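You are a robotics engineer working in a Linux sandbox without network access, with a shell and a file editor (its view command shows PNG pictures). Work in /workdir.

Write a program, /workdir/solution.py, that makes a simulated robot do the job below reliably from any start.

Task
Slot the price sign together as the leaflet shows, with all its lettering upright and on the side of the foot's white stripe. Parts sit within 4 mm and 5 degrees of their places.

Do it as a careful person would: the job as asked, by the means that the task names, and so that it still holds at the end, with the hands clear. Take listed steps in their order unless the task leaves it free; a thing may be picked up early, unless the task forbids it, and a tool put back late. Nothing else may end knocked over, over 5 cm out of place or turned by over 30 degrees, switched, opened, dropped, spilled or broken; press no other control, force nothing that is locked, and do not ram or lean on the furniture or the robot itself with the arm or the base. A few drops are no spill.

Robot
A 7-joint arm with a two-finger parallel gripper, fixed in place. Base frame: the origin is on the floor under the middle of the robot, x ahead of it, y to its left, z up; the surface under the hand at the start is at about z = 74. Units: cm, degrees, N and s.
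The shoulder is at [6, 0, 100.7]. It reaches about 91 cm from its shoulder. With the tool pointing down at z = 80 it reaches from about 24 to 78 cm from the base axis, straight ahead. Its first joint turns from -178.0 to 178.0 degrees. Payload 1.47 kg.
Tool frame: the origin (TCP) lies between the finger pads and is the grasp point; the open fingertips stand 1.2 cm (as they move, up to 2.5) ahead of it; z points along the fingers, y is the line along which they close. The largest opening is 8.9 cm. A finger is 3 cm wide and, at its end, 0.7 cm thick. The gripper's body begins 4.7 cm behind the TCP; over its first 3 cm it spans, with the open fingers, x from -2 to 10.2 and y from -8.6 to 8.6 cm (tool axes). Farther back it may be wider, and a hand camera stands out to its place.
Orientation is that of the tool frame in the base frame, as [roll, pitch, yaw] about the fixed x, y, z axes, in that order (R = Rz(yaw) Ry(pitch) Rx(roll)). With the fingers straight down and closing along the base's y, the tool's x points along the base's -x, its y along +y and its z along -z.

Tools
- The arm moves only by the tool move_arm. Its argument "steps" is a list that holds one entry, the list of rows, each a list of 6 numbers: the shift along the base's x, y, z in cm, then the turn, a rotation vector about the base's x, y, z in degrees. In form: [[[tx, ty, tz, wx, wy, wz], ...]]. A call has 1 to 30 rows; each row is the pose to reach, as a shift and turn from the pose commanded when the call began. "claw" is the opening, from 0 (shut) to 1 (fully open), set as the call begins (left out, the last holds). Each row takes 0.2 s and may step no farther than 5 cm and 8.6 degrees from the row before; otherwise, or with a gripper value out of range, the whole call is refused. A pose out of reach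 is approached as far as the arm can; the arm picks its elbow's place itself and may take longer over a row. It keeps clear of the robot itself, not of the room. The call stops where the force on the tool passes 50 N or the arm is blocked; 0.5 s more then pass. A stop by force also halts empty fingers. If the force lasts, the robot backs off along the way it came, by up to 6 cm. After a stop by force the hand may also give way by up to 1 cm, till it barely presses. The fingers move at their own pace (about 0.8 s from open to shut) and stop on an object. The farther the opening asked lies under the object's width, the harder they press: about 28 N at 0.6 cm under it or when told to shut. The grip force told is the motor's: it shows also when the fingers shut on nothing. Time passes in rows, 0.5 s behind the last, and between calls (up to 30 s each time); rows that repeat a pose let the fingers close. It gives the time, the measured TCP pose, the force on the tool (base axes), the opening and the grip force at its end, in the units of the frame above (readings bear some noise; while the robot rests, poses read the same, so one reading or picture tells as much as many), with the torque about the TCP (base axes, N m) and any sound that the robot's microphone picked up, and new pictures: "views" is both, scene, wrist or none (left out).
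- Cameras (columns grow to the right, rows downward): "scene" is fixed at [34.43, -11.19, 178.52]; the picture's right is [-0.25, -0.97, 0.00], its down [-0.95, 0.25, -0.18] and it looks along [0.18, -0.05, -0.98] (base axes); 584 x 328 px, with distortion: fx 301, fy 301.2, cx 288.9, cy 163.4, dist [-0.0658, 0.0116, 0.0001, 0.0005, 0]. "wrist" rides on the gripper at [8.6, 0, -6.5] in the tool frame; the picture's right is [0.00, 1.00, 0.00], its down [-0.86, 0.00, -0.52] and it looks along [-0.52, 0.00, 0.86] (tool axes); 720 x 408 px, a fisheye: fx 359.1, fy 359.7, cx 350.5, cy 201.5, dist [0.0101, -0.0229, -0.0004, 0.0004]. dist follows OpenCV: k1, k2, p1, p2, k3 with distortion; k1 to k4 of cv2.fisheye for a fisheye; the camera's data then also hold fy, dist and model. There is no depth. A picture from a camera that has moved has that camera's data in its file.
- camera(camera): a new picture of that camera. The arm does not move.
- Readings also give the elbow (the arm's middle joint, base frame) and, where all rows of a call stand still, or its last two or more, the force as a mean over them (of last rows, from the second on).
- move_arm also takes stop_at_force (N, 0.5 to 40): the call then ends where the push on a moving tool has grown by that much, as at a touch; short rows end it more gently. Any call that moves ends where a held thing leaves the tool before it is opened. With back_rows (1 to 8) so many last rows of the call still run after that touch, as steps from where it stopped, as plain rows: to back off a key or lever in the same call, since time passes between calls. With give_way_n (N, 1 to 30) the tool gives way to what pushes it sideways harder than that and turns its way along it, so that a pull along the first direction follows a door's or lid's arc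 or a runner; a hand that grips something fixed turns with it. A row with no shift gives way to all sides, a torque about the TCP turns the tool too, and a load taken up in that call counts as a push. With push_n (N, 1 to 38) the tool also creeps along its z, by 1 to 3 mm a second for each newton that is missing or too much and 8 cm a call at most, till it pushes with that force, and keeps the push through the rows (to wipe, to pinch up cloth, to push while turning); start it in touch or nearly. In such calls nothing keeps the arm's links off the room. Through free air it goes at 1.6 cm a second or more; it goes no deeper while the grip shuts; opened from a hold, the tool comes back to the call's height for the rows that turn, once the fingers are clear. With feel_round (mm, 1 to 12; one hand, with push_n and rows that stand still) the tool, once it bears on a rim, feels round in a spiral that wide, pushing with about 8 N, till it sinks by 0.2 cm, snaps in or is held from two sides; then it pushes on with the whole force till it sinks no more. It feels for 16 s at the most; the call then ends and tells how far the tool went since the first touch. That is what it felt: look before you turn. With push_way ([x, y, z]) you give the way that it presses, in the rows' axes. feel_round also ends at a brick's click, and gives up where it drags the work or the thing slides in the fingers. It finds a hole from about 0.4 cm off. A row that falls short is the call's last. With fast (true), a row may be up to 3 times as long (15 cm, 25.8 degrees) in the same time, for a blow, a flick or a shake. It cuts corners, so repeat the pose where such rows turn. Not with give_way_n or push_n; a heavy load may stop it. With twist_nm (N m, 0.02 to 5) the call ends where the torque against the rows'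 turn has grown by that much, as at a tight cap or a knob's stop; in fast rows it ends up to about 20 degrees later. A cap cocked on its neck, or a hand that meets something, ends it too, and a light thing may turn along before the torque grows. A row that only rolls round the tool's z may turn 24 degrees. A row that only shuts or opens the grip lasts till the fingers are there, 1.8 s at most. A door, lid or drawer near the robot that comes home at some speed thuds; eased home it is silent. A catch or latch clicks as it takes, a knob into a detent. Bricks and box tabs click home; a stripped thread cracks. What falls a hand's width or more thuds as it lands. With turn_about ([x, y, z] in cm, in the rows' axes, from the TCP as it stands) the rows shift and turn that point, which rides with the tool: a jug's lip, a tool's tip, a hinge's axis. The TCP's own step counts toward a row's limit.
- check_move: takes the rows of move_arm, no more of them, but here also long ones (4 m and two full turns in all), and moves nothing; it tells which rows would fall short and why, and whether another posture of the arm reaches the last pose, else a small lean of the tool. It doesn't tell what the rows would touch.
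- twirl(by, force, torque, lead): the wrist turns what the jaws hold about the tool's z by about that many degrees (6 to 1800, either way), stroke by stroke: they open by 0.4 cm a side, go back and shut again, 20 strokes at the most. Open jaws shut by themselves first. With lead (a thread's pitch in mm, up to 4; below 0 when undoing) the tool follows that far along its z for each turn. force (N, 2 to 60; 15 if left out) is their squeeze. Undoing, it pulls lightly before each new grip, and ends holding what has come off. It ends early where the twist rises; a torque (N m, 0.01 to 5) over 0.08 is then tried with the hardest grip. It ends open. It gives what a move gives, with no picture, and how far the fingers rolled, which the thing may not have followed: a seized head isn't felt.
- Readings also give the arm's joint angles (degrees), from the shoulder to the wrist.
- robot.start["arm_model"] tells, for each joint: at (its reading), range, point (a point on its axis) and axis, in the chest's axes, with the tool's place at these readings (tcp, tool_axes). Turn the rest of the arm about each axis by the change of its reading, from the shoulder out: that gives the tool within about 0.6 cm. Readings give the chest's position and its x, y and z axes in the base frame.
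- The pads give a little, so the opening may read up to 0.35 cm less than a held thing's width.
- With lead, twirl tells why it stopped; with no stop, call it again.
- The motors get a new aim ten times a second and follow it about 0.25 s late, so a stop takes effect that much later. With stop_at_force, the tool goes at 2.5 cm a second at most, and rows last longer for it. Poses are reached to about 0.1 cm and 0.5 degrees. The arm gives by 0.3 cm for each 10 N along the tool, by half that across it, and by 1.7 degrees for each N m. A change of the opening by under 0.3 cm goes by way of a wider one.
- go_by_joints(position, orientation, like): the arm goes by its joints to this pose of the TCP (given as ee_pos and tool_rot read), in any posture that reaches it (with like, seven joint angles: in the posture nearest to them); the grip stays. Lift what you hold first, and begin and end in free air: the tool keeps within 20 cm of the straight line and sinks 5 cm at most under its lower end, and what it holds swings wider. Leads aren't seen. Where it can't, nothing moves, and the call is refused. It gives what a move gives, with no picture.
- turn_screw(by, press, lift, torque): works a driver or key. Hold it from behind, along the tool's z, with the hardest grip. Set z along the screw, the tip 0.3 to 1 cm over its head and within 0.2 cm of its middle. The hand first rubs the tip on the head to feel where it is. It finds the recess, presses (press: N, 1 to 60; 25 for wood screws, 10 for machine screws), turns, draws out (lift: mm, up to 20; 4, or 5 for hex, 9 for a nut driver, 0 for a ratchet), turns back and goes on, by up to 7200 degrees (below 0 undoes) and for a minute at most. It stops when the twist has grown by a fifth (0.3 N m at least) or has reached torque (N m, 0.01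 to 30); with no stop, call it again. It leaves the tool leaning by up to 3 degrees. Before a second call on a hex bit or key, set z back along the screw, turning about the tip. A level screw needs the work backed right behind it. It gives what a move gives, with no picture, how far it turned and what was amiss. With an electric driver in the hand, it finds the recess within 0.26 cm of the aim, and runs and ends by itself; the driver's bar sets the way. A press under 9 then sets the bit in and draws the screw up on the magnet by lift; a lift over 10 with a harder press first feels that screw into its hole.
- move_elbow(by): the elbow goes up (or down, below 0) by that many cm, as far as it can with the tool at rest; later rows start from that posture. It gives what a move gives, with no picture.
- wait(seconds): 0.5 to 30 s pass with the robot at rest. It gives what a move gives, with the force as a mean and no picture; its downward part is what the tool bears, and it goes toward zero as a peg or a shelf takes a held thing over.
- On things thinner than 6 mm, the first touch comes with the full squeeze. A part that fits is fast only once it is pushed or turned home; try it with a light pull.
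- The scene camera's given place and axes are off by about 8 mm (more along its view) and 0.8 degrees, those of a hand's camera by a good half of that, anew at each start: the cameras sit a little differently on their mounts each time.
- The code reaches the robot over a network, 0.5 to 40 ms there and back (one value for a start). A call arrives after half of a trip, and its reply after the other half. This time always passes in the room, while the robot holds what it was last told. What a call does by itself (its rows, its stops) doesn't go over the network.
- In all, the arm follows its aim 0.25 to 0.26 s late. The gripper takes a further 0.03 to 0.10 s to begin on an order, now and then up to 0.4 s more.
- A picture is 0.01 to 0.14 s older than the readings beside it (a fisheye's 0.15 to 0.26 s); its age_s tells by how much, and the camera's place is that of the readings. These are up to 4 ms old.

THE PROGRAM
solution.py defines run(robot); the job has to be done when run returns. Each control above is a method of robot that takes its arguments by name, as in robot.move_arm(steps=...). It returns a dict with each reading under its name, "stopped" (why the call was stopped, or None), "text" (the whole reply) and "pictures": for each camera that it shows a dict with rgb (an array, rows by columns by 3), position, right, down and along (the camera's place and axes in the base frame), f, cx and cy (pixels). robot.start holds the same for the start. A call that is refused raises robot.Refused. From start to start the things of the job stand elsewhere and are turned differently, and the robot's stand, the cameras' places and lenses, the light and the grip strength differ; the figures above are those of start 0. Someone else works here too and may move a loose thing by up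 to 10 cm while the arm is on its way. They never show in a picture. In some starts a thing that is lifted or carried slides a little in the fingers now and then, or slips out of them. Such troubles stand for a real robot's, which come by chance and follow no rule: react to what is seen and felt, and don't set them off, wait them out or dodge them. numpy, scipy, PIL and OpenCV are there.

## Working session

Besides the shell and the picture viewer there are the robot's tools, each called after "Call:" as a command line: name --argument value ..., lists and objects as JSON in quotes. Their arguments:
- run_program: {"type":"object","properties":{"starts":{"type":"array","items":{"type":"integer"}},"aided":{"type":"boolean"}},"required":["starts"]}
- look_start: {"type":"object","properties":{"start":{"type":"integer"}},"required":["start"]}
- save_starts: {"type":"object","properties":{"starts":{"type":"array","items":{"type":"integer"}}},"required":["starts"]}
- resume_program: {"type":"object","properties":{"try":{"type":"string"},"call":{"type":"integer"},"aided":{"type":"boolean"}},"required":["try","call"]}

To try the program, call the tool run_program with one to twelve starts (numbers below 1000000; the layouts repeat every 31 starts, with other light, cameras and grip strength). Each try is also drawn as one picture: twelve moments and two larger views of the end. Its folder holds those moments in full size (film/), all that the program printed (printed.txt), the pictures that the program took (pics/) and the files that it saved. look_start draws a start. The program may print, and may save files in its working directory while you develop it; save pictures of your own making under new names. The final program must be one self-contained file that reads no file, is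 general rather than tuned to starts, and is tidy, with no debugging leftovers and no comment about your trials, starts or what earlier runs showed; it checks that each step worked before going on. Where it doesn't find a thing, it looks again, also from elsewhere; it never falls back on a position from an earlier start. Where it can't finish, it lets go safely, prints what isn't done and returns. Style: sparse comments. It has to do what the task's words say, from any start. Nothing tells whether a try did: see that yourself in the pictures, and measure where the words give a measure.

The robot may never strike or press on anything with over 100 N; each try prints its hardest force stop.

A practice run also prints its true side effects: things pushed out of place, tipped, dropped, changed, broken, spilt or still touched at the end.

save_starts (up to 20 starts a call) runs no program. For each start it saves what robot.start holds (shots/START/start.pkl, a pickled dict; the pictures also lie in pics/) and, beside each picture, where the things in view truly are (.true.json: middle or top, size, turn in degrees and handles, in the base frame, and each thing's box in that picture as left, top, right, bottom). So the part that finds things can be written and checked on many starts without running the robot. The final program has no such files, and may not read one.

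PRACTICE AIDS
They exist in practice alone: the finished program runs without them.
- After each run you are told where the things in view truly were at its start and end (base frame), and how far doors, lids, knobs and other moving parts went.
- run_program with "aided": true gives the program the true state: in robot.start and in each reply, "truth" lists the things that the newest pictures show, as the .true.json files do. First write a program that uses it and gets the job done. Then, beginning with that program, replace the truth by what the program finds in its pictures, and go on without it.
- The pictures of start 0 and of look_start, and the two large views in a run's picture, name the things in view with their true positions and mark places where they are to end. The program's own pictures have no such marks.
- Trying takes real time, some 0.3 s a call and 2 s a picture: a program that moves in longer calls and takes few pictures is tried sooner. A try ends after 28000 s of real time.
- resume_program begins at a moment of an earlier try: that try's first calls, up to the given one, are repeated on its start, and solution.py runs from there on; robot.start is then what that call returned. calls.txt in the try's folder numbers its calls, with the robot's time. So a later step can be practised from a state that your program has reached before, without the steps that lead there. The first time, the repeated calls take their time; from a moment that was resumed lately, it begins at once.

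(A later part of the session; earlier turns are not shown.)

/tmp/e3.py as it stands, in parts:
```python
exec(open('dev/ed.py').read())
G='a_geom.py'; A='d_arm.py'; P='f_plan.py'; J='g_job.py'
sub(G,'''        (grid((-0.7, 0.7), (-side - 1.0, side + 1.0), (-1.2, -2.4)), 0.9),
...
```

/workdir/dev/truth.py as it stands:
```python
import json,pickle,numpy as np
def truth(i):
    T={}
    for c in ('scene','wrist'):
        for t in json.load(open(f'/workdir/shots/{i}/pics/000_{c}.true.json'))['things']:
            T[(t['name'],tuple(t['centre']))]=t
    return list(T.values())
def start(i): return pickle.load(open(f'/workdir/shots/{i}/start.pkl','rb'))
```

```bash
cd /workdir; cp -r src src_024; sed -i "s/G='a_geom.py'/G='d_arm.py'/" /tmp/e3.py; python /tmp/e3.py; cat src/f_plan.py
```

```text
Grip = namedtuple("Grip", "pose width cost seats")
Plan = namedtuple("Plan", "cost grip rock opening joints")
Push = namedtuple("Push", "tool step rolls")


class Goal(namedtuple("Goal", "place foot depth", defaults=(None, 0.0))):
    """A place on the foot, with the depth of its socket, or else a pose on the table."""

    @property
    def pose(self):
        return self.foot.pose @ self.place if self.foot else self.place


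def hand_at(heading, lean, x, z):
    return turn("z", heading) @ shift(x, 0, z) @ turn("y", lean) @ DOWN


def grips_from_above(part):
    size = 2 * part.shape.half
    if part.kind == "header":
        for heading, lean, x in itertools.product((0, 180), (0, 15, 30), (0, -4, 4)):
            yield Grip(hand_at(heading, lean, x, 1.8), size[1], lean / 20 + abs(x), x == 0)
    if part.kind in BAYS:
        for heading, lean in itertools.product((0, 180), (0, 12)):
            yield Grip(hand_at(heading, lean, 0, 3.1), size[1], lean / 8, True)
    if part.kind == "price":
        for heading, lean in itertools.product((90, 270), (0, 20, 35)):
            yield Grip(hand_at(heading, lean, 0, 1.9), size[0], lean / 40, False)


def grips_along(part, frame):
    """Grips from the frame's -x side. A slanted hand can turn a part from lying to standing on end, and back."""
    depth, width, length = 2 * part.shape.half @ abs(frame[:3, :3])
    end = 4.0 if part.kind == "header" else length / 2 - 0.9
    for lean, shallow, z in itertools.product((45, 55, 35, 15, 0, -25), (0, 0.9), (0.7, 2.2, 4.0, 6.0, -2.5, -5.0)):
        if abs(z) > end or shallow and depth < 2:
            continue
        seats = part.kind == "upright" and lean > 30 and 0 < z < 5 and not shallow
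        pose = frame @ hand_at(0, lean - 90, min(depth - 0.2, 2.6) - shallow - depth / 2 - finger_drop(width, lean), z)
        yield Grip(pose, width, 0.6 * (lean != 45) + 0.7 * abs(z - 0.7) + 2 * (not seats) + 2 * shallow, seats)


@functools.lru_cache(maxsize=None)
def grips(part):
    """Poses of the tool in the part's frame; with some of them the part can't go into the sign."""
    frames = [part.shape.lengthwise @ end @ turn("z", roll) for end in (ALONE, DOWN) for roll in (0, 90, 180, 270)]
    if part.kind == "price":
        frames += [way @ turn("z", 90) for way in LOOKALIKES]
    return list(grips_from_above(part)) + [grip for frame in frames for grip in grips_along(part, frame)]


def stages(part):
    """The attitudes in which the part rests on the table, by how many grips they are from the sign."""
    if part.kind == "upright":
        return [[turn("y", 90) @ turn("z", roll) for roll in (0, 90, 180, 270)]]
    return [[ALONE], [turn("y", 90), turn("y", -90)], [turn("x", angle) for angle in (90, -90, 180)]]


def suits(part, attitude, grip):
    """Whether the hand comes from above and clears the table when the part rests in this attitude."""
    tool = shift(z=abs(attitude[2, :3]) @ part.shape.half) @ attitude @ grip.pose
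    points, radii = hand_points(grip.width + 1.3)
    return tool[2, 2] < -0.5 and (apply(tool, points)[:, 2] - radii).min() > 0.1


def rockings(part, pose, grip, boxes):
    """Ways to close on the part, the easiest first: (how that turns it, cost, opening).

    For more reach, the closing fingers can tip a standing part a little or swivel a lying one.
    """
    yield ALONE, 0, min(8.8, grip.width + 2.4)
    yield ALONE, 1.2, grip.width + 1.3
    if part.kind != "upright" and grip.seats and pose[2, 2] > 0.99:
        for angle in (-5, 5, -9, 9):
            yield shift(z=-1.8) @ turn("x", angle) @ shift(z=1.8), abs(angle) / 5, grip.width + 2.6
    elif (pose @ grip.pose)[2, 2] < -0.5 and abs(pose[2, :3]) @ part.shape.half < 2:
        for angle in (-10, 10, -18, 18, -30, 30, -42, 42):
            rock = shift(*grip.pose[:3, 3]) @ spin(pose[2, :3] * angle) @ shift(*-grip.pose[:3, 3])
            opening = min(8.8, grip.width + max(2.6, abs(angle) / 7))
            points, radii = hand_points(opening)
            if (gap_to(apply(pose @ rock, part.shape.edges[::4, 0]), 0, boxes) > 0.5
                    and gap_to(apply(rock @ grip.pose, points), radii, [(ALONE, part.shape.half)]) > 0.2):
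                yield rock, abs(angle) / 10, opening
    yield ALONE, 2.6, grip.width + 0.8


def seat_goals(part, foot, place):
    top = FOOT.half[2] + 2 * UPRIGHT.half[2] + TENON
    depth = top - place[2, 3] + part.shape.half[2] if part.kind in BAYS else TENON
    return [Goal(place @ way, foot, depth) for way in (LOOKALIKES if part.kind == "upright" else [ALONE])]


def stop_short(part, goal, tool):
    """How far above its seat a slat has to be let go, because the hand doesn't fit between the uprights."""
    if not goal.foot or part.kind not in BAYS:
        return 0.0
    tenon_tops = goal.pose[2, 3] - part.shape.half[2] + goal.depth
    return max(0.0, tenon_tops - 6.0 + 5 * norm(tool[:2, 2]) - tool[2, 3])


def overhang(part, pose, tool):
    """How far the hand has to go straight up to be clear of the part."""
    return max(1.5, 1.3 * (apply(pose, part.shape.corners)[:, 2].max() - tool[2, 3]))


class Planner:
    def __init__(self, arm, scene):
        self.arm, self.scene, self.failures = arm, scene, []

    def doubt(self, tool):
        """Cost of trying a pick again that has failed before; inf after two failures."""
        count = sum(norm((tool - other)[:3, 3]) < 2.5 and apart(tool, other)[1] < 25 for other in self.failures)
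        return 1.5 * count if count < 2 else np.inf

    def awkwardness(self, tool, lift, opening, boxes):
        """Cost of having the hand at this pose and this much above it; inf if it can't be there."""
        slack = min(self.arm.slack(tool), self.arm.slack(shift(z=lift) @ tool)) if tool[2, 2] < -0.5 else 0
        if slack < 0.3:
            return np.inf
        points, radii = hand_points(opening)
        points = apply(tool, points)
        lowest = (points[:, 2] - radii).min() - self.scene.camera.table
        if lowest < 0.1 or self.arm.depth_at_back(points, radii) > 0:
            return np.inf
        gap = gap_to(points, radii, boxes)
        return np.inf if gap < 0.1 else 2 * max(0, 1.2 - gap) + max(0, 1.8 - slack) + max(0, slack - 38) / 3

    def open_above(self, tool, opening, boxes):
        """Whether the hand can come down to this pose from the travelling height."""
        points, radii = hand_points(opening)
        return all(gap_to(apply(pose, points), radii, boxes) > 0 for pose in self.arm.ladder(tool))

    def goal_cost(self, part, goal, hand, width):
        tool = goal.pose @ hand
        short = stop_short(part, goal, tool)
        boxes = [] if goal.foot and part.kind in BAYS else self.scene.boxes(part)
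        lift = goal.depth + 0.6 - short if goal.foot else overhang(part, goal.pose, tool)
        return self.awkwardness(shift(z=short) @ tool, lift, width + 1.4, boxes)

    def choose_goal(self, part, goals, hand, width):
        """The easiest of these goals with this hold: (cost, goal, joints above it)."""
        best = np.inf, None, None
        rough = sorted(((self.goal_cost(part, goal, hand, width), goal) for goal in goals), key=lambda g: g[0])
        for cost, goal in rough[:6]:
            if cost < best[0]:
                joints, strain = self.arm.posture(shift(z=goal.depth + 0.6) @ goal.pose @ hand, self.scene.boxes(part))
                best = min(best, (cost + strain, goal, joints), key=lambda option: option[0])
        return best

    def holds(self, part, goals, among):
        """Those of the grips with which the part can be brought to one of the goals, that cost included."""
        for grip in among:
            cost = min([self.goal_cost(part, goal, grip.pose, grip.width)
                        for goal in goals if grip.seats or not goal.foot], default=np.inf)
            if cost < np.inf:
                yield grip._replace(cost=grip.cost + cost)

    def picks(self, part, pose, among):
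        """Plans, still without a posture, for taking the part from this pose with these grips."""
        boxes = self.scene.boxes(part)
        for grip in among:
            best, (points, radii) = Plan(np.inf, grip, None, None, None), hand_points(grip.width + 0.3)
            for rock, cost, opening in rockings(part, pose, grip, boxes):
                if cost > best.cost + 0.2:
                    break
                tool = pose @ rock @ grip.pose
                cost += self.awkwardness(tool, overhang(part, pose, tool), opening, boxes) + self.doubt(tool)
                if cost < best.cost and gap_to(apply(tool, points), radii, boxes) > -0.1:
                    best = Plan(cost, grip, rock, opening, None)
            if best.cost < np.inf:
                yield best._replace(cost=best.cost + grip.cost)

    def plan(self, part, goals):
        """The easiest way to take the part so that it can be brought to one of these goals, or None."""
        best, boxes = None, self.scene.boxes(part)
        plans = self.picks(part, part.pose, self.holds(part, goals, grips(part)))
        for plan in sorted(plans, key=lambda plan: plan.cost)[:20]:
            if best and plan.cost > best.cost:
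                break
            tool = part.pose @ plan.rock @ plan.grip.pose
            if self.open_above(tool, plan.opening, boxes + part.boxes):
                joints, strain = self.arm.posture(tool, boxes)
                cost = plan.cost + strain + self.choose_goal(part, goals, plan.grip.pose, plan.grip.width)[0]
                if cost < (best.cost if best else np.inf):
                    best = plan._replace(cost=cost, joints=joints)
        return best

    def spots(self, part, near, attitudes, keep_clear=()):
        """Free places on the table where the part can be set down in these attitudes, the handiest first."""
        table, boxes, found = self.scene.camera.table, self.scene.boxes(part) + list(keep_clear), []
        length = abs(attitudes[0][0, :3]) @ part.shape.boxes[-1]
        for x, y, yaw in grid(np.arange(38.0, 66, 4), np.arange(-44.0, 20, 4), np.arange(0, 360, 30)):
            line = apply(shift(x, y, table + 1) @ turn("z", yaw), grid(np.linspace(-length, length, 9), [0], [0]))
            gap = gap_to(line, 1.5, boxes) if self.on_free_table(line) else 0
            if gap > 3:
                found.append((max(0, 8 - gap) + norm([x, y] - near[:2, 3]) / 15 + abs(np.hypot(x, y) - 52) / 10, x, y, yaw))
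        for (_, x, y, yaw), attitude in itertools.product(sorted(found)[:240], attitudes):
            yield Goal(shift(x, y, table + abs(attitude[2, :3]) @ part.shape.half) @ turn("z", yaw) @ attitude)

    def staging(self, part, goals):
        """The part and spots to set it down, as far on its way to the goals as one grip gets it; or None."""
        at_hand = [plan.grip for plan in self.picks(part, part.pose, grips(part))]
        for attitudes in stages(part) if at_hand else ():
            onward = [grip for grip in grips(part) if any(suits(part, attitude, grip) for attitude in attitudes)]
            onward = sorted(self.holds(part, goals[::1 + len(goals) // 12], onward), key=lambda grip: grip.cost)[:8]
            goals = first(60, (spot for spot in self.spots(part, part.pose, attitudes)
                               if any(plan.cost < onward[0].cost + 2 for plan in self.picks(part, spot.pose, onward))))
            spots = first(24, (spot for spot in goals if any(self.holds(part, [spot], at_hand))))
            if spots and self.plan(part, spots):
                return part, spots
        return None

    def clearing(self, part):
        """A loose part close beside this one and spots to set it aside, or None."""
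        for other in self.scene.known:
            if other is not part and other.loose and self.scene.gap(part, other) < 2.5:
                spots = first(24, self.spots(other, other.pose, stages(other)[0]))
                if self.plan(other, spots):
                    return other, spots
        return None

    def shove(self, part):
        """How shut fingers can push a hemmed-in part to where it can be gripped, or None."""
        boxes, table, middle = self.scene.boxes(part), self.scene.camera.table, part.pose[:3, 3]
        rim, axis = apply(part.pose, part.shape.edges[:, 0]), (part.pose @ part.shape.lengthwise)[:3, 2]
        least = [min(0.3, gap_to(rim, 0, [box]) - 0.15) for box in boxes]

        def effort(step):
            return min([plan.cost for plan in self.picks(part, shift(*step) @ part.pose, grips(part))], default=np.inf)

        def workable(tool, step):
            path = [shift(*step * k) @ tool for k in np.linspace(0, 1, 8)]
            return (all(self.awkwardness(pose, 6, 0, boxes) < np.inf for pose in path)
                    and self.open_above(tool, 0, boxes + part.boxes)
                    and self.arm.follow(self.arm.posture(tool, boxes)[0], path) is not None)

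        blocked, enough = set(), min(8, effort(np.zeros(3)) - 1)
        for distance, side in itertools.product(np.arange(2.0, 23, 2), (0, 180, 90, 270)):
            way = turn("z", heading_of(axis) + side)[:3, 0]
            step, extent = way * distance, ((middle - rim) @ way).max()
            swept = np.vstack([rim + step - way * back for back in np.arange(0, 2, 0.25)])
            if side in blocked or any(gap_to(swept, gap, [box]) < 0 for box, gap in zip(boxes, least)):
                blocked.add(side)
                continue
            if not self.on_free_table(np.array([middle + step + way * extent])) or effort(step) > enough:
                continue
            height = middle[2] - extent * axis[2] * (axis @ way) - 0.3
            for heading, lean, lift in itertools.product((0, 180, 90, 270), (0, 25, -25), (0, 0.3)):
                hand = hand_at(heading_of(way) + heading, lean, 0, 0)
                tips = apply(hand, box_corners((1.5, 1.3, 0)) + [0, 0, finger_reach(0)])
                point = middle - way * (extent + 0.6 + (tips @ way).max())
                tool = shift(*point[:2], max(height, table + 0.25) + lift - tips[:, 2].min()) @ hand
                if workable(tool, step + 0.9 * way):
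                    return Push(tool, step + 0.9 * way, False)
        # Where the fingers can't get behind an upright, they roll it over by its top.
        for side, along, heading, lean in itertools.product((90, 270), (0, -4, 4), (0, 180), (0, 25)):
            way = turn("z", heading_of(axis) + side)[:3, 0]
            top = shift(*middle + along * axis + 0.45 * way + [0, 0, 1.05])
            tool = top @ hand_at(heading_of(axis) + heading, lean, 0, 0) @ shift(1.5 * (lean > 0), 0, -finger_reach(0))
            if (part.kind == "upright" and gap_to(rim + 1.2 * way, 0, boxes) > 0.5
                    and gap_to(rim + 3 * way, 0, boxes) > 0.5 and workable(tool, 3.6 * way)):
                return Push(tool, 3.6 * way, True)
        return None

    def on_free_table(self, points):
        """Whether the first look round showed bare table, or only the sign's own parts, at these points."""
        cells = np.round((points[:, :2] - [AREA_X[0], AREA_Y[0]]) / CELL).astype(int)
        inside = ((cells >= 0) & (cells < self.scene.free.shape)).all()
        return inside and self.scene.free[cells[:, 0], cells[:, 1]].all()

    def viewpoint(self, point, azimuths, slant, distance):
        """The easiest pose from which the camera looks at the point, heading along one of these azimuths."""
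        best, options = (np.inf, None, None), []
        for azimuth, roll in itertools.product(azimuths, range(0, 360, 45)):
            eye = shift(*point) @ turn("z", azimuth) @ turn("y", 180 - slant) @ turn("z", roll)
            for extra in range(0, 21, 2):
                tool = eye @ shift(z=-distance - extra) @ inv(EYE)
                if self.arm.headroom(tool) > 0:
                    break
            if (self.arm.slack(tool) > 2 and tool[2, 2] < -0.3 and norm(tool[:2, 3]) > 28
                    and self.arm.depth_at_back(*self.arm.outline(tool)) < 0):
                options.append((extra / 10 + 0.4 * abs(np.sin(np.radians(roll))) + apart(tool, self.arm.tool)[1] / 150, tool))
        for cost, tool in sorted(options, key=lambda option: option[0])[:10]:
            if cost < best[0]:
                joints, strain = self.arm.posture(tool, self.scene.boxes())
                best = min(best, (cost + strain, tool, joints), key=lambda option: option[0])
        return best[1:]
```

```bash
cd /workdir; cat src/g_job.py
```

```text
WIDE = 8.9
TOURS = (
    (((60, 14, 118), 0, 31), ((58, -34, 118), 0, 31), ((55, -36, 106), -90, 0), ((50, 10, 106), 70, 0)),
    (((44, 20, 112), 30, 35), ((64, -10, 112), 0, 31), ((42, -40, 112), -40, 35), ((40, -8, 114), -70, 20)),
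    (((56, 0, 124), -90, 31), ((52, -46, 114), -20, 25), ((52, 28, 114), 40, 25)),
)
SETBACKS_PER_STEP, SETBACKS_IN_ALL = 7, 24


class Job:
    def __init__(self, robot):
        self.camera = Camera()
        self.arm, self.scene = Arm(robot, self.camera), Scene(self.camera)
        self.planner = Planner(self.arm, self.scene)
        self.held = self.hold = self.seen_hold = self.width = None
        self.faults = set()
        slats = [([slat], shift(BAYS[slat.kind], 0, FOOT.half[2] + (2 * (i // 2) + 1) * slat.shape.half[2]))
                 for i, slat in enumerate(self.scene.slats)]
        self.steps = [(self.scene.uprights, shift(x, 0, FOOT.half[2] + UPRIGHT.half[2])) for x in MORTISES]
        self.steps += slats + [([self.scene.header], shift(z=FOOT.half[2] + 2 * UPRIGHT.half[2] + HEADER.half[2]))]

    @property
    def steps_left(self):
        return [(parts, place) for parts, place in self.steps if not any(part.place is place for part in parts)]

    # Looking

    @property
    def screens(self):
        return [(self.arm.tool @ self.hold, half) for half in self.held.shape.boxes[:2]] if self.held else []

    def look_from(self, position, heading, lean):
        tool = turn("z", heading + 180) @ turn("y", lean) @ DOWN
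        tool = self.arm.within_reach(placed(tool, position - tool[:3, :3] @ EYE[:3, 3]), 3)
        if self.scene.free is not None:
            tool = self.arm.within_reach(shift(z=max(0.0, 0.5 - self.arm.headroom(tool))) @ tool, 3)
        joints = self.arm.posture(tool)[0]
        return [] if joints is None else [self.arm.travel(tool, joints, WIDE, look=True)]

    def look_at(self, point, azimuths, slant, distance):
        tool, joints = self.planner.viewpoint(point, azimuths, slant, distance)
        return [] if tool is None else [self.arm.travel(tool, joints, None if self.held else WIDE, look=True)]

    def look_round(self, point):
        return [view for side, slant in ((90, 32), (0, 32), (-90, 32), (180, 20))
                for view in self.look_at(point, heading_of(point) + side + np.array([0, -25, 25]), slant, 28)]

    def outlooks(self):
        """Sets of views: of the table, of what the sign hides, and of the table from other sides."""
        for tour in TOURS:
            yield [view for stop in tour for view in self.look_from(*stop)]
            if tour is TOURS[0] and self.scene.seated and self.scene.foot.pose is not None:
                yield self.look_round(self.scene.foot.pose[:3, 3] + [0, 0, 4])

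    def survey(self):
        """Look round till every part is found."""
        scene = self.scene
        lost = [part for part in scene.parts if part.place is None]
        for count, views in enumerate(filter(None, self.outlooks())):
            if scene.free is None:
                scene.get_bearings(views)
            lost = scene.update(views, lost)
            if scene.free is None and scene.foot.pose is not None:
                above = [min(scene.foot.pose[0, 3], 66), scene.foot.pose[1, 3], self.camera.table + 21]
                scene.calibrate(views + self.look_from(above, 70, 31) + self.look_from(above, -70, 31), (0.6, 0.3))
                lost = scene.update(views, lost)
                scene.chart_table(views)
            scene.read_facings(views)
            for part in lost:
                if scene.free is not None and part.loose and (part.last_pose is not None or count > 1):
                    self.track_down(part, views)
            note('survey', [(p.name[:8], None if p.pose is None else (p.pose[:3, 3], round(heading_of(p.pose[:2, 0])))) for p in scene.parts])
            note('mount', self.camera.mount[:3, 3], turn_between(ALONE, self.camera.mount), self.camera.table)
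            lost = [part for part in lost if part.pose is None]
            if all(part.kind == "rest" for part in lost):
                return
        if scene.foot.pose is None:
            raise Trouble("the foot is not to be found")

    def track_down(self, part, views):
        """Look closely wherever these views show the lost part's colour."""
        scene = self.scene
        for point in Traces(views, part.shape.colour, scene.known, scene.free).places(part):
            note('trace of', part.name, point)
            close = self.look_round(point)
            if len(close) > 1:
                scene.find_any_way(part, close, point)
            if part.pose is not None:
                return scene.read_facings(close)

    def insist_on(self, part, views):
        if not self.scene.confirm(part, views):
            self.scene.put(part, None)
            raise Trouble(f"the {part.name} is no longer where it was")

    def read_facing(self, part):
        for aside, way in itertools.product((0, 35), (0, 180)):
            if part.facing_known or abs(part.pose[2, 1]) > 0.7:
                return
            front = heading_of(part.pose[:2, 1] * np.sign(part.pose[:2, 1] @ part.pose[:2, 3]))
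            views = self.look_at(part.pose[:3, 3], [front + way + aside, front + way - aside - 15], 38, 26)
            if views:
                self.insist_on(part, views)
                self.scene.read_facings(views)

    def see_held(self, view, hold):
        """Fit the held part, which may have slid between the pads: its hold, and whether the view rules that out."""
        best, boxes, axis = None, self.scene.boxes(), (hold @ self.held.shape.lengthwise)[:3, 2]
        slides = sorted(grid(np.arange(-1.5, 2.1, 0.25), [0], np.arange(0, 2.3, 0.25)), key=norm)
        for slide in slides + [axis * far for far in sorted(np.arange(-9, 9, 0.3), key=abs)]:
            fit = Fit([(self.held.shape, ALONE)], view.tool @ shift(*slide) @ hold, [view],
                      (0.3, 0.15, 0.3, 0.3, 0.2, 0.3), 0, boxes, view.tool)
            best = fit if best is None or fit.match > best.match + 0.1 else best
            if best.match > 0.75:
                break
        note('held', self.held.name, (inv(view.tool) @ best.pose - hold)[:3, 3], f'{best.seen:.0f} {best.match:.2f} {best.tint:.2f}')
        if best.seen > 25 and best.match > 0.6:
            return placed(hold, apply(inv(view.tool), best.pose[:3, 3])), False
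        return hold, best.seen > 25 and best.match < 0.45

    def check_hold(self, view, goal):
        """Follow the held part if it has slid in the fingers. For the sign, the hold has to be nearly as planned."""
        if abs(self.arm.opening - self.width) > 0.35:
            raise Trouble(f"the {self.held.name} has slipped")
        seen, askew = self.see_held(view, self.seen_hold)
        slid = (seen - self.seen_hold)[:3, 3] * [1, 0, 1]
        slid *= norm(slid) > 0.2 if self.held.kind == "upright" else abs(slid) > [0.35, 0, 0.2]
        if slid.any(): note('SLID', slid)
        self.hold, self.seen_hold = shift(*slid) @ self.hold, shift(*slid) @ self.seen_hold
        self.arm.load = apply(self.hold, self.held.shape.corners)
        if goal.foot and (askew or norm(slid) > 2.6):
            raise Trouble(f"the {self.held.name} has slid too far")

    def find_sign(self):
        foot, before = self.scene.foot, self.scene.foot.pose
        views = self.look_at(before[:3, 3], range(0, 360, 45), 15, 40)
        if not views or self.scene.update(views, [foot], self.screens):
            self.scene.put(foot, before)
            raise Trouble("the foot is no longer where it was")

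    # Taking and putting

    def approach(self, part, goals):
        """Plan a grip and check the part from above it, again if the part has moved. None if there is no grip."""
        arm = self.arm
        for _ in range(3):
            plan, planned = self.planner.plan(part, goals), part.pose
            if plan is None:
                break
            note('plan', part.name, round(plan.cost, 2), plan.grip.pose[:3, 2], plan.grip.pose[:3, 3], turn_between(ALONE, plan.rock), plan.opening, plan.joints)
            tool = part.pose @ plan.rock @ plan.grip.pose
            back, up = (0, 8) if tool[2, 2] > -0.85 else (7, 19) if part.kind == "header" else (0, 6.5)
            lookout = arm.within_reach(shift(*tool[:2, 0] * back, up) @ tool, min(2.0, arm.slack(tool)))
            view = arm.travel(lookout, plan.joints, plan.opening, look=True)
            if view.pose[2, 2] > -0.5 or not self.scene.confirm(part, [view]):
                self.insist_on(part, self.look_round(part.pose[:3, 3]))
                arm.travel(lookout, plan.joints, plan.opening)
            distance, angle = apart(planned, part.pose)
            note('hover', part.pose[:3, 3] - planned[:3, 3], angle)
            if distance < 0.5 and angle < 3:
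                break
        return plan

    def take(self, part, goals):
        """Pick the part up with a hold that suits one of the goals; False if there is no such hold."""
        arm = self.arm
        for _ in range(2):
            plan = self.approach(part, goals)
            if plan is None:
                return False
            pose = part.pose @ plan.rock
            tool, up = pose @ plan.grip.pose, pose[:3, :3] @ part.pose[2, :3]
            above = arm.within_reach(shift(*4 * up) @ tool, 0.3)
            arm.ease(above)
            if arm.feel(arm.aim @ inv(above) @ tool, 4) and apart(arm.tool, tool)[0] > 0.25:
                self.planner.failures.append(tool)
                arm.move(above)
                raise Trouble(f"the fingers met something on the way to the {part.name}")
            view = arm.grip(0, look=True)
            excess = arm.opening - plan.grip.width
            if abs(excess) < (0.1 if part.kind == "upright" else 0.15 + 0.03 * plan.grip.width):
                self.held, self.width, part.pose, self.planner.failures = part, arm.opening, None, []
                self.hold = self.squared(inv(arm.tool) @ pose)
                self.seen_hold = self.see_held(view, self.hold)[0]
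                arm.load = apply(self.hold, part.shape.corners)
                self.set_ceiling()
                arm.slide(1.5 * up, pace=1)
                return True
            arm.grip(plan.opening)
            arm.move(above)
            if part.kind != "upright" or abs(excess) > 0.3:
                break
            # Only its width tells which of an upright's faces is up.
            part.pose = part.pose @ turn("z", 90)
        self.planner.failures.append(tool)
        raise Trouble(f"the fingers did not get the {part.name} squarely")

    @staticmethod
    def squared(hold):
        """The hold as the closed pads force it: centred between them and flat against them."""
        axis = hold[:3, abs(hold[1, :3]).argmax()]
        hold = spin(np.degrees(np.cross(axis, [0, np.sign(axis[1]), 0]))) @ hold
        return shift(y=-hold[1, 3]) @ hold

    def set_ceiling(self):
        tops = [apply(part.pose, part.shape.corners)[:, 2].max() for part in self.scene.known]
        self.arm.ceiling = max([TABLE + CLUTTER] + [top + 2.5 for top in tops])

    def lookout(self, goal, joints):
        """A pose beside the socket's mouth from which the held part doesn't hide the sign."""
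        arm = self.arm
        tool = arm.within_reach(shift(z=goal.depth + 3) @ goal.pose @ inv(self.hold), 0.5)
        ways = [-tool[:2, 2]] if self.held.kind == "upright" else [goal.pose[:2, 1], -goal.pose[:2, 1]]
        for way in sorted(ways, key=lambda way: way @ tool[:2, 3]) if goal.foot else ():
            path = [shift(*way / norm(way) * step) @ tool for step in (3, 5.5, 8)]
            if (arm.slack(path[-1]) > 0.5 and arm.follow(joints, path + arm.ladder(path[-1])) is not None
                    and arm.depth_at_back(*arm.outline(path[-1])) < 0
                    and all(gap_to(*arm.outline(pose), self.scene.boxes()) > 0.8 for pose in path)):
                return path[-1]
        return tool

    def sight(self, goals, again):
        """Go to the easiest of the goals and check the hold and the sign from beside it."""
        arm, scene = self.arm, self.scene
        for attempt in range(2):
            _, goal, joints = self.planner.choose_goal(self.held, goals, inv(self.hold), self.width)
            if goal is None:
                raise Trouble(f"the {self.held.name} can't be brought to its place")
            lookout = self.lookout(goal, joints)
            if again and not attempt and apart(arm.tool, lookout)[0] < 15 and apart(arm.tool, lookout)[1] < 30:
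                view = arm.move(placed(lookout, [*arm.aim[:2, 3], lookout[2, 3]]), lookout, look=True)
            else:
                view = arm.travel(lookout, joints, look=True)
            self.check_hold(view, goal)
            if not goal.foot:
                break
            fit = scene.fit(scene.foot, [view], 0.3, screens=self.screens)
            note('sign', fit.change, f'{fit.seen:.0f} {fit.match:.2f} {fit.tint:.2f}')
            if fit.good and (again or attempt or apart(scene.foot.pose, fit.pose)[0] > 0.25):
                scene.put(scene.foot, fit.pose)
            if fit.good or attempt:
                break
            self.find_sign()
        return goal

    def put(self, goals):
        """Carry the held part to the easiest of the goals, lower it in and let go."""
        step = 0.22 if self.held.kind in BAYS else 0.4
        for attempt, (x, y) in enumerate([(0, 0), (0, 0), (0, 1), (0, -1), (1, 0), (-1, 0)]):
            goal = self.sight(goals, attempt > 0)
            try:
                if self.lower(goal._replace(place=shift(x * step, y * step) @ goal.place)):
                    return self.let_go(goal)
            except Trouble:
                # What slips out over its socket may well have slid home.
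                if goal.foot and "left the tool" in (self.arm.stopped or ""):
                    return self.let_go(goal)
                raise
        raise Trouble(f"the {self.held.name} would not go in")

    def lower(self, goal):
        """Feel the held part down into its socket; False, and raised again, if it stays on the rim or misses."""
        arm, seat = self.arm, goal.pose @ inv(self.hold)
        above, short = shift(z=goal.depth + 0.6) @ seat, stop_short(self.held, goal, seat)
        caught = goal.depth - TENON - 1 if goal.foot and self.held.kind in BAYS else 1.2
        weight, height, halts = arm.force[2], goal.depth + 0.6, []
        arm.ease(above)
        while height > -1 and len(halts) < 6 and not (len(halts) > 2 and halts[-3] - halts[-1] < 0.04):
            if goal.depth and height > goal.depth + 0.2:
                arm.slide((0, 0, -1.3), guard=3.5, pace=0.25)
            elif height > short + 1.2:
                arm.slide((0, 0, short + 0.7 - height), guard=4, pace=0.35)
            else:
                arm.slide((0, 0, (short or -1.2) - height), guard=5 if goal.foot else 2.5, pace=0.3, rest=2 * bool(short))
            height = arm.tool[2, 3] - seat[2, 3]
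            note('lower', arm.tool[:3, 3] - seat[:3, 3], arm.force, bool(arm.stopped))
            if height < short + 0.25 and (arm.stopped or short):
                return True
            if arm.stopped:
                halts.append(height)
                arm.slide((0, 0, -0.3), rest=3)
                note('  push', arm.force)
                arm.slide((*np.clip(arm.force[:2] * 0.05, -0.15, 0.15), 0.15), rest=1)
        if height > caught:
            self.check_hold(arm.move(arm.aim, look=True), goal)
            height = (arm.tool @ self.hold - goal.pose)[2, 3]
        if -1 < height < caught:
            return True
        arm.slide((0, 0, 0.9), pace=0.5, rest=4)
        if arm.force[2] < weight - 2:
            note('WEDGED', arm.force)
            arm.slide((0, 0, -0.9), pace=0.3)
            return True
        arm.slide((0, 0, above[2, 3] + 1 - arm.aim[2, 3]))
        return False

    def let_go(self, goal):
        arm, part = self.arm, self.held
        arm.grip(min(8.8, self.width + (1.2 if part.kind in BAYS and goal.foot else 2.4)))
        self.held, arm.load = None, np.zeros((0, 3))
        self.scene.put(part, goal.pose)
        self.set_ceiling()
        arm.slide((0, 0, 4), pace=1.5)

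    def set_aside(self, part, spots):
        if not self.take(part, spots):
            raise Trouble(f"the {part.name} is out of reach")
        self.put(spots)

    def free_hand(self):
        """Set down whatever is still in the hand."""
        arm, part = self.arm, self.held
        if not part:
            return
        arm.grip(0)
        if arm.opening < 0.3:
            self.held, arm.load = None, np.zeros((0, 3))
            return
        self.width, hand = arm.opening, inv(self.hold)
        spots = (spot for attitudes in stages(part) for spot in self.planner.spots(part, arm.tool, attitudes))
        spots = first(16, (spot for spot in spots if self.planner.goal_cost(part, spot, hand, self.width) < 3))
        goal = self.sight(spots + [Goal(part.last_pose)], False)
        arm.move(shift(z=-1.5) @ goal.pose @ inv(self.hold), guard=3, pace=0.4)
        self.let_go(Goal(placed(goal.pose, apply(arm.tool, self.hold[:3, 3]))))

    def shove(self, part):
        """Push a part that the fingers can't get round to a freer place, and find it again."""
        arm, push = self.arm, self.planner.shove(part)
        if push is None:
            raise Trouble(f"the {part.name} is out of reach")
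        tool, step, rolls = push
        note('shove', part.name, tool[:3, 3], tool[:3, 2], step, rolls)
        arm.travel(shift(z=3) @ tool, opening=0)
        if not arm.feel(tool, 3, pace=0.4) or apart(arm.tool, tool)[0] < 0.4:
            if rolls:
                arm.rub(step, 5)
            else:
                arm.feel(shift(*step) @ arm.aim, 5 if part.kind != "header" else 9, pace=0.5)
                arm.slide(-0.5 * step / norm(step))
        arm.slide((0, 0, 3), pace=1.5)
        part.pose, part.last_pose = None, shift(*step) @ part.pose
        self.survey()

    # The foot

    def sign_cost(self, pose):
        """How awkward the steps that are left would be with the foot at this pose."""
        worst, foot = 0, Part("foot", FOOT, "foot", pose)
        for (part, *_), place in self.steps_left[::-1]:
            usual = [grip for grip in grips(part) if grip.seats and grip.cost < 2 and suits(part, part.shape.at_rest, grip)]
            holds = self.planner.holds(part, seat_goals(part, foot, place), usual)
            worst = max(worst, min([grip.cost for grip in holds], default=np.inf))
            if worst == np.inf:
                break
        return worst

    def hook(self, foot, side):
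        """The tool with a finger corner at the mouth of each of the two close mortises."""
        return foot @ shift(BAYS["price"], 0, FOOT.half[2]) @ hand_at(side, 45, 0, 0) @ shift(1.5, 0, -finger_reach(6.7))

    def foot_moves(self, boxes):
        """Poses to which the foot can be drawn with nothing in its way, the nearest first."""
        foot = self.scene.foot.pose
        toward = heading_of(self.arm.shoulder - foot[:3, 3])
        rim = FOOT.edges[FOOT.edges[:, 0, 2] == FOOT.half[2], 0][::2] * [1, 1, 0]
        least = min(1.2, gap_to(apply(foot, rim), 0, boxes) - 0.3)
        moves = grid(np.arange(2.0, 24, 1.5), (0, -25, 25, -50, 50, -85, 85, 180), (0, -12, 12, -25, 25))
        for distance, way, yaw in sorted(moves, key=lambda move: move[0] + abs(move[2]) / 5):
            step = (turn("z", toward + way) @ shift(distance))[:3, 3]
            path = [shift(*step * k) @ foot @ turn("z", yaw * k) for k in (0.25, 0.5, 0.75, 1)]
            if (self.arm.slack(path[-1] @ shift(7.75, 0, 24) @ DOWN) > -3
                    and self.planner.on_free_table(apply(path[-1], rim * 0.8))
                    and all(gap_to(apply(pose, rim), least, boxes) > 0 for pose in path)):
                yield path[-1]

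    def better_foot_pose(self, boxes):
        for pose in self.foot_moves(boxes):
            way = pose[:3, 3] - self.scene.foot.pose[:3, 3]
            if self.sign_cost(shift(*-1.5 * way / norm(way)) @ pose) < 0.2 and self.sign_cost(pose) < 0.2:
                return pose
        return None

    def draw_foot(self, target):
        scene, arm, foot = self.scene, self.arm, self.scene.foot
        note('drag to', target[:3, 3], heading_of(target[:2, 0]))
        before, boxes = foot.pose, scene.boxes(foot)
        side = min((90, -90), key=lambda side: sum(
            self.planner.awkwardness(self.hook(pose, side), 2, 6.7, boxes) + arm.posture(self.hook(pose, side))[1]
            for pose in (before, target)))
        view = arm.travel(arm.within_reach(shift(z=12) @ self.hook(before, side), 1), opening=6.7, look=True)
        if not scene.confirm(foot, [view]) or apart(before, foot.pose)[0] > 1:
            raise Trouble("the foot is no longer where it was")
        above = shift(z=0.8) @ self.hook(foot.pose, side)
        arm.ease(above)
        arm.slide((0, 0, -2.2), guard=3, pace=0.4)
        if arm.stopped and arm.tool[2, 3] < above[2, 3] - 1.3:
            arm.grip(5.7)
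            grasp = arm.aim
            arm.move(target @ inv(foot.pose) @ arm.aim, guard=20, pace=0.6)
            scene.put(foot, arm.tool @ inv(grasp) @ foot.pose)
            arm.grip(6.7)
        arm.slide((0, 0, 3))
        self.find_sign()

    def make_foot_handy(self):
        """Draw the empty foot to where the arm can reach every place on it."""
        scene = self.scene
        for _ in range(4):
            if self.sign_cost(scene.foot.pose) < 0.6:
                return
            target = self.better_foot_pose(scene.boxes(scene.foot))
            if target is not None:
                self.draw_foot(target)
                continue
            target = self.better_foot_pose(scene.boxes(scene.foot, scene.header))
            if target is None:
                return
            spots = self.planner.spots(scene.header, scene.header.pose, [ALONE], [(target, FOOT.half + 2)])
            self.set_aside(scene.header, first(40, spots))

    # The steps

    def fetch(self, parts, place):
        """End with one of these parts in the hand, held so that it can go to its place."""
        scene, planner = self.scene, self.planner
        goals = seat_goals(parts[0], scene.foot, place)

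        def effort(part):
            plan, gap = planner.plan(part, goals), scene.gap(part, scene.foot)
            return gap > 0.5, (plan.cost if plan else 99) + gap / 10

        for _ in range(7):
            loose = [part for part in parts if part.loose and part.pose is not None]
            if not loose:
                raise Trouble(f"the {parts[0].name} is not to be found")
            part = min(loose, key=effort) if loose[1:] else loose[0]
            self.read_facing(part)
            if part.facing_known and self.take(part, goals):
                return goals
            move = planner.staging(part, goals) or planner.clearing(part)
            if move:
                self.set_aside(*move)
            else:
                self.shove(part)
        raise Trouble(f"the {parts[0].name} can't be taken the right way round")

    def install(self):
        if not self.scene.seated:
            if all(self.scene.gap(part, self.scene.foot) > 0.5 for part in self.scene.known if part.kind == "upright"):
                self.make_foot_handy()
            # From the far mortise to the near one, so that no upright stands in the way of the next.
            toward = apply(inv(self.scene.foot.pose), self.arm.shoulder)[0]
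            self.steps[:3] = sorted(self.steps[:3], key=lambda step: step[1][0, 3] * toward)
        parts, place = self.steps_left[0]
        goals = self.fetch(parts, place)
        part = self.held
        self.put(goals)
        part.place, part.checked = place, False
        self.scene.put(self.scene.foot, self.scene.foot.pose)

    def press(self, part, seen):
        """Press the part down with shut fingers; an upright is first pinched straight by its tenon."""
        arm, foot, pinch = self.arm, self.scene.foot.pose, part.kind == "upright"
        top = placed(foot, [*part.pose[:2, 3], seen[2, 3] + part.shape.half[2] + 0.5])
        across = 90 * (pinch and abs(seen[:3, 2] @ foot[:3, 0]) > abs(seen[:3, 2] @ foot[:3, 1]))
        tools = [top @ hand_at(across + heading, lean, 0, finger_drop(0, lean))
                 for lean in ((0,) if part.kind in BAYS else (0, 25)) for heading in (0, 180)]
        lift = shift(z=arm.ceiling - top[2, 3])
        options = [(*arm.posture(lift @ tool), tool) for tool in tools if arm.depth_at_back(*arm.outline(tool)) < 0]
        joints, _, tool = min(options, key=lambda option: option[1], default=(None, 0, None))
        note('press', part.name, across, joints)
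        if joints is None:
            return
        arm.travel(lift @ tool, joints, 4 * pinch)
        if not arm.feel(tool, 5, pace=0.35):
            arm.grip(0)
            arm.feel(shift(z=-3) @ tool, 8, pace=0.3)
            arm.grip(4 * pinch)
        arm.move(lift @ tool, pace=1.5)

    def mend(self, part):
        """Look closely at a doubtful part and press it home. A new one that is well out of place is loose again."""
        scene = self.scene
        for presses_left in (2, 1, 0):
            views = self.look_round(part.pose[:3, 3])
            if not scene.confirm(scene.foot, views):
                raise Trouble("the foot is no longer where it was")
            misfit, seen = scene.misfit(part, views)
            note('MEND', part.name, misfit)
            if misfit < 1 or seen is None or not presses_left:
                break
            self.press(part, seen)
        if misfit > 2.5 and not part.checked:
            part.place, part.pose = None, seen
            raise Trouble(f"the {part.name} is not in its place")
        if misfit > 1 and not part.checked:
            self.faults.add(part)

    def check(self):
        """See that the newest part sits home and that the uprights still stand straight."""
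        scene, foot, views = self.scene, self.scene.foot, []
        doubtful = [part for part in scene.seated if not part.checked or part.kind == "upright" and self.steps_left]
        for slant, asides in ((40, (0, -25, 25)), (28, (-45, 45))):
            if doubtful:
                azimuths = heading_of(foot.pose[:2, 1]) + grid((0, 180), asides).sum(1)
                views += self.look_at(apply(foot.pose, np.array([0, 0, 8.0])), azimuths, slant, 32)
                if scene.confirm(foot, views):
                    note('foot', foot.pose[:3, 3], round(heading_of(foot.pose[:2, 0]), 1))
                    doubtful = [part for part in doubtful if scene.misfit(part, views)[0] > 0.8]
        for part in doubtful:
            self.mend(part)
        for part in scene.seated:
            part.checked = True

    def run(self):
        setbacks, unsure = [], True
        while self.steps_left or not self.scene.header.checked:
            try:
                if unsure:
                    self.free_hand()
                    self.survey()
                    unsure = False
                if all(part.checked for part in self.scene.seated):
                    self.install()
                else:
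                    self.check()
            except (Trouble, self.arm.robot.Refused) as trouble:
                note(">> Trouble:", trouble)
                unsure = True
                setbacks.append(sum(part.checked for part in self.scene.seated))
                if setbacks.count(setbacks[-1]) > SETBACKS_PER_STEP or len(setbacks) > SETBACKS_IN_ALL:
                    return self.give_up(trouble)
        for part in self.faults:
            print(f"Not done: the {part.name} may not sit fully home.")

    def give_up(self, trouble):
        for action in (self.free_hand, self.free_hand, self.arm.rise):
            with contextlib.suppress(Trouble, self.arm.robot.Refused):
                action()
        missing = [parts[0].name for parts, _ in self.steps_left]
        print(f"Not done: {trouble}. Missing from the sign: {', '.join(missing) or 'nothing, but it is unchecked'}.")


def run(robot):
    Job(robot).run()
```

```bash
cd /workdir; cat build.sh; cat dev/rec.py; cat dev/q2.py; cat dev/p1.py
```

```text
cd /workdir; cat src/[a-y]*.py dev/rec.py > solution.py; python3 -m py_compile solution.py; rm -rf __pycache__


CAP = 1500
DROP = [('upright', 'lift|way|end|over'), ('blue name slat|blue price slat|red name slat|red price slat|yellow name slat|yellow price slat|header', 'lift|lift|way|end')]


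class _Abort(BaseException):
    pass


class _Rec:
    def __init__(s, robot):
        import time
        s.r = robot; s.start = robot.start; s.Refused = robot.Refused; s.log = [('start', {}, robot.start)]; s.t0 = time.time()
        s.rng = np.random.default_rng(int(abs(sum(robot.start['joint angles'])) * 1000 + abs(robot.start['ee_pos'][0]) * 77777)); s.job = None; s.todo = None
    def hook(s, name, kw):
        job = s.job
        if not DROP or job is None or job.held is None: return None
        if s.todo is None:
            s.todo = [dict(name=s.rng.choice(k.split('|')), where=s.rng.choice(w.split('|')), skip=int(s.rng.integers(3)) if k == 'upright' else 0, last=None) for k, w in DROP]
            note('>> test drops', s.todo)
        for t in s.todo:
            if t['name'] != job.held.name: continue
            if t['last'] is not job.held: t['last'] = job.held; t['skip'] -= 1
            if t['skip'] >= 0: continue
            zero = [[[0.0] * 6]]
            if t['where'] == 'lift' and name == 'move_arm' and kw['steps'][0][-1][2] > 8:
                rows = kw['steps'][0]; k = int(s.rng.integers(1, len(rows)))
                s.r.move_arm(steps=[rows[:k]])
                s.r.move_arm(steps=[[[*s.rng.normal(size=2) * 0.6, 0.5, *s.rng.uniform(-4, 4, 3)]]])
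            elif t['where'] in ('way', 'end') and name == 'go_by_joints':
                goal = np.array(kw['like']); mid = job.arm.joints + (goal - job.arm.joints) * (s.rng.uniform(0.15, 0.8) if t['where'] == 'way' else 1)
                T = job.arm.forward(mid)[0]
                try: s.r.go_by_joints(position=T[:3, 3].tolist(), orientation=Rotation.from_matrix(T[:3, :3]).as_euler('xyz', degrees=True).tolist(), like=mid.tolist())
                except s.Refused: continue
            elif t['where'] == 'over' and name == 'move_arm' and 'stop_at_force' in kw:
                s.r.move_arm(steps=[[[*s.rng.normal(size=2) * 1.2, 1.0, *s.rng.uniform(-3, 3, 3)]]])
            else: continue
            s.todo.remove(t); note('>> TEST DROP', t['name'], t['where'])
            s.r.move_arm(steps=zero, claw=float(min(1, (job.width + 2) / 8.88)))
            r = s.r.move_arm(steps=zero, claw=0.0)
            r['stopped'] = 'the held thing left the tool; the commanded pose is now the measured one'
            return r
    def __getattr__(s, name):
        def call(**kw):
            try:
                r = s.hook(name, kw) or getattr(s.r, name)(**kw)
            except s.Refused as e:
                s.log.append((name, kw, str(e))); note('   #', name, 'REFUSED', e); raise
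            s.log.append((name, kw, r))
            if 'ee_pos' in r:
                s.clock = r['clock']
                snd = [l for l in r['text'].split('\n') if l.startswith(('sound', 'heard', 'micro'))]
                note('   #%d %.1f' % (len(s.log) - 1, r['clock']), name[:4], r['ee_pos'], r['tool_rot'], [int(v) for v in r['joint angles']], 'F', r.get('mean force', r['force']), 'w', r['gripper_width'], 'PIC' if r.get('pictures') else '', (r['stopped'] or '')[:60], snd or '')
                if r['clock'] > CAP: raise _Abort()
            return r
        return call
    def save(s):
        import pickle, time
        for _, _, r in s.log:
            if isinstance(r, dict):
                for p in (r.get('pictures') or {}).values():
                    if isinstance(p['rgb'], np.ndarray): p['rgb'] = cv2.imencode('.png', p['rgb'])[1].tobytes()
        pickle.dump(s.log, open('log.pkl', 'wb'))
        open('trace.txt', 'w').write('\n'.join(_notes) + '\n')
        _print('calls', len(s.log), 'real', round(time.time() - s.t0), 'cpu', round(time.process_time()), 'troubles', sum(n.startswith('>> Trouble') for n in _notes))


_notes = []
_print = print


def note(*a):
    _notes.append(' '.join(str(x) for x in a))


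def print(*a):
    note('>>', *a); _print(*a)


def run(robot):
    np.set_printoptions(precision=2, suppress=True, linewidth=200)
    rec = _Rec(robot)
    try:
        rec.job = Job(rec)
        rec.job.run()
    except _Abort:
        print('ABORTED by the dev cap')
    finally:
        rec.save()
from p1 import *
import lib
cam,sc,V=calib('023_start30')
r=R(); r.start=start(30); job=Job(r); job.camera=cam; job.arm.camera=cam; job.scene=sc; pl=job.planner; pl.scene=sc
sc.foot.pose=shift(55.71,-18.28,75.32)@turn('z',179)
sc.uprights[0].place=shift(-11.5,0,8.4); sc.put(sc.foot,sc.foot.pose)
sc.confirm(sc.foot,[V[n] for n in (55,57,59,61)])
sc.uprights[1].pose=shift(55.32,-48.38,75.02)@turn('z',76)@turn('x',90)
u=sc.uprights[2]; u.pose=None
sc.find_any_way(u,[V[n] for n in (55,57,59,61)],np.array([62.7,-24.3,75]))
print(sc.foot.pose[:3,3],heading_of(sc.foot.pose[:2,0]),u.pose[:3,3],heading_of(u.pose[:2,2]),sc.gap(u,sc.foot))
print(pl.shove(u))
print(cam.back[::8]); 
for y in (-24,-26,-28): print(y,[x for x in range(20,90) if pl.on_free_table(np.array([[x,y,0.]]))])
pickle.dump((cam.__dict__,[(p.pose,p.place) for p in sc.parts],sc.free),open('q2.pkl','wb'))
from lib import *
from truth import truth,start
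import time,lib
from multiprocessing import Pool
class R:
    Refused=Exception
def scene_from_truth(job,s):
    sc=job.scene; ups=list(sc.uprights); seen=set()
    for t in truth(s):
        T=shift(*t['centre'])@turn('z',t['yaw']); n=t['name']
        if n=='grooved upright':
            if ups: p=ups.pop(); p.pose=T@turn('x',90)
        else:
            for p in sc.parts:
                if p.name=={'sign foot':'foot','header rail':'header'}.get(n,n): p.pose=T
    order={'name':dict(red=-1,yellow=0,blue=1),'price':dict(yellow=-1,blue=0,red=1)}
    for k in order:
        sl=[p for p in sc.slats if p.kind==k]; kn=[p for p in sl if p.pose is not None]
        if kn:
            mid=kn[0].pose@shift(y=-5.5*order[k][kn[0].shape.colour])
            for p in sl: p.pose=mid@shift(y=5.5*order[k][p.shape.colour])
            sc.rests[k].pose=shift(z=-2.1)@mid
    for p in sc.parts: p.facing_known=True
    sc.free=np.zeros((len(AREA_X),len(AREA_Y)),bool); sc.free[(AREA_X>28)&(AREA_X<79)]=True
    ymin=min(p.pose[1,3] for p in sc.uprights if p.pose is not None)-4
    sc.free[:,AREA_Y<ymin]=False; sc.free[:,AREA_Y>sc.rests['name'].pose[1,3]+8]=False
    job.camera.back=np.where(AREA_Y>sc.rests['price'].pose[1,3]-6,86,78.7)
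def order(job):
    toward=apply(inv(job.scene.foot.pose),job.arm.shoulder)[0]; job.steps[:3]=sorted(job.steps[:3],key=lambda step: step[1][0,3]*toward)
def one(s):
    out=[]; r=R(); r.start=start(s); job=Job(r); scene_from_truth(job,s); sc=job.scene; pl=job.planner; t0=time.time()
    def take(part,goals):
        plan=pl.plan(part,goals)
        if plan is None: return False
        job.held,job.hold,job.width=part,inv(plan.grip.pose),plan.grip.width
        rk=round(norm(turn_between(ALONE,plan.rock))); ln=round(np.degrees(np.arccos(min(1,abs(plan.grip.pose[2,2])))))
        out.append(f'{part.name[0]}{part.kind[0]}{plan.cost:.1f}'+(f'r{rk}' if rk else '')+(f'l{ln}' if ln not in(0,45) else '')+(f'z{abs(plan.grip.pose[2,3]):.1f}' if part.kind=='upright' and abs(plan.grip.pose[2,3])>1 else '')+('T' if plan.opening-plan.grip.width<2 else ''))
        part.pose=None
        return True
    def put(goals):
        c,g,j=pl.choose_goal(job.held,goals,inv(job.hold),job.width)
        if g is None: raise Trouble('nogoal')
        job.held.pose=g.pose; job.held=None
        if not g.foot: out.append('>aside')
        return g
    job.take,job.put=take,put
    try:
        c=job.sign_cost(sc.foot.pose); out.append(f'[{c:.1f}]')
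        for _ in range(2):
          if c>=.6:
            tg=job.better_foot_pose(sc.boxes(sc.foot))
            if tg is None:
                tg=job.better_foot_pose(sc.boxes(sc.foot,sc.header))
                if tg is None: out.append('NODRAG'); break
                job.set_aside(sc.header,first(40,pl.spots(sc.header,sc.header.pose,[ALONE],[(tg,FOOT.half+2)]))); continue
            hk=[sum(pl.awkwardness(job.hook(p,side),2,6.7,sc.boxes(sc.foot))+job.arm.posture(job.hook(p,side))[1] for p in (sc.foot.pose,tg)) for side in(90,-90)]
            out.append(f'drag{tg[:2,3]-sc.foot.pose[:2,3]}{turn_between(sc.foot.pose,tg)[2]:.0f} hook{min(hk):.1f}'); sc.foot.pose=tg; break
        order(job)
        for parts,place in job.steps:
            if all(p.pose is None or p.place is not None for p in parts): out.append('?'); [p for p in parts if p.place is None][0].place=place; sc.put(sc.foot,sc.foot.pose); continue
            goals=job.fetch(parts,place); part=job.held; put(goals); part.place=place; sc.put(sc.foot,sc.foot.pose)
    except Trouble as e: out.append('TROUBLE '+str(e))
    return f'{s} {time.time()-t0:.0f}s '+' '.join(out)
if __name__=='__main__':
  with Pool(2) as p:
    for r in p.imap(one,list(map(int,sys.argv[1:])) or range(31)): print(r,flush=True)
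```

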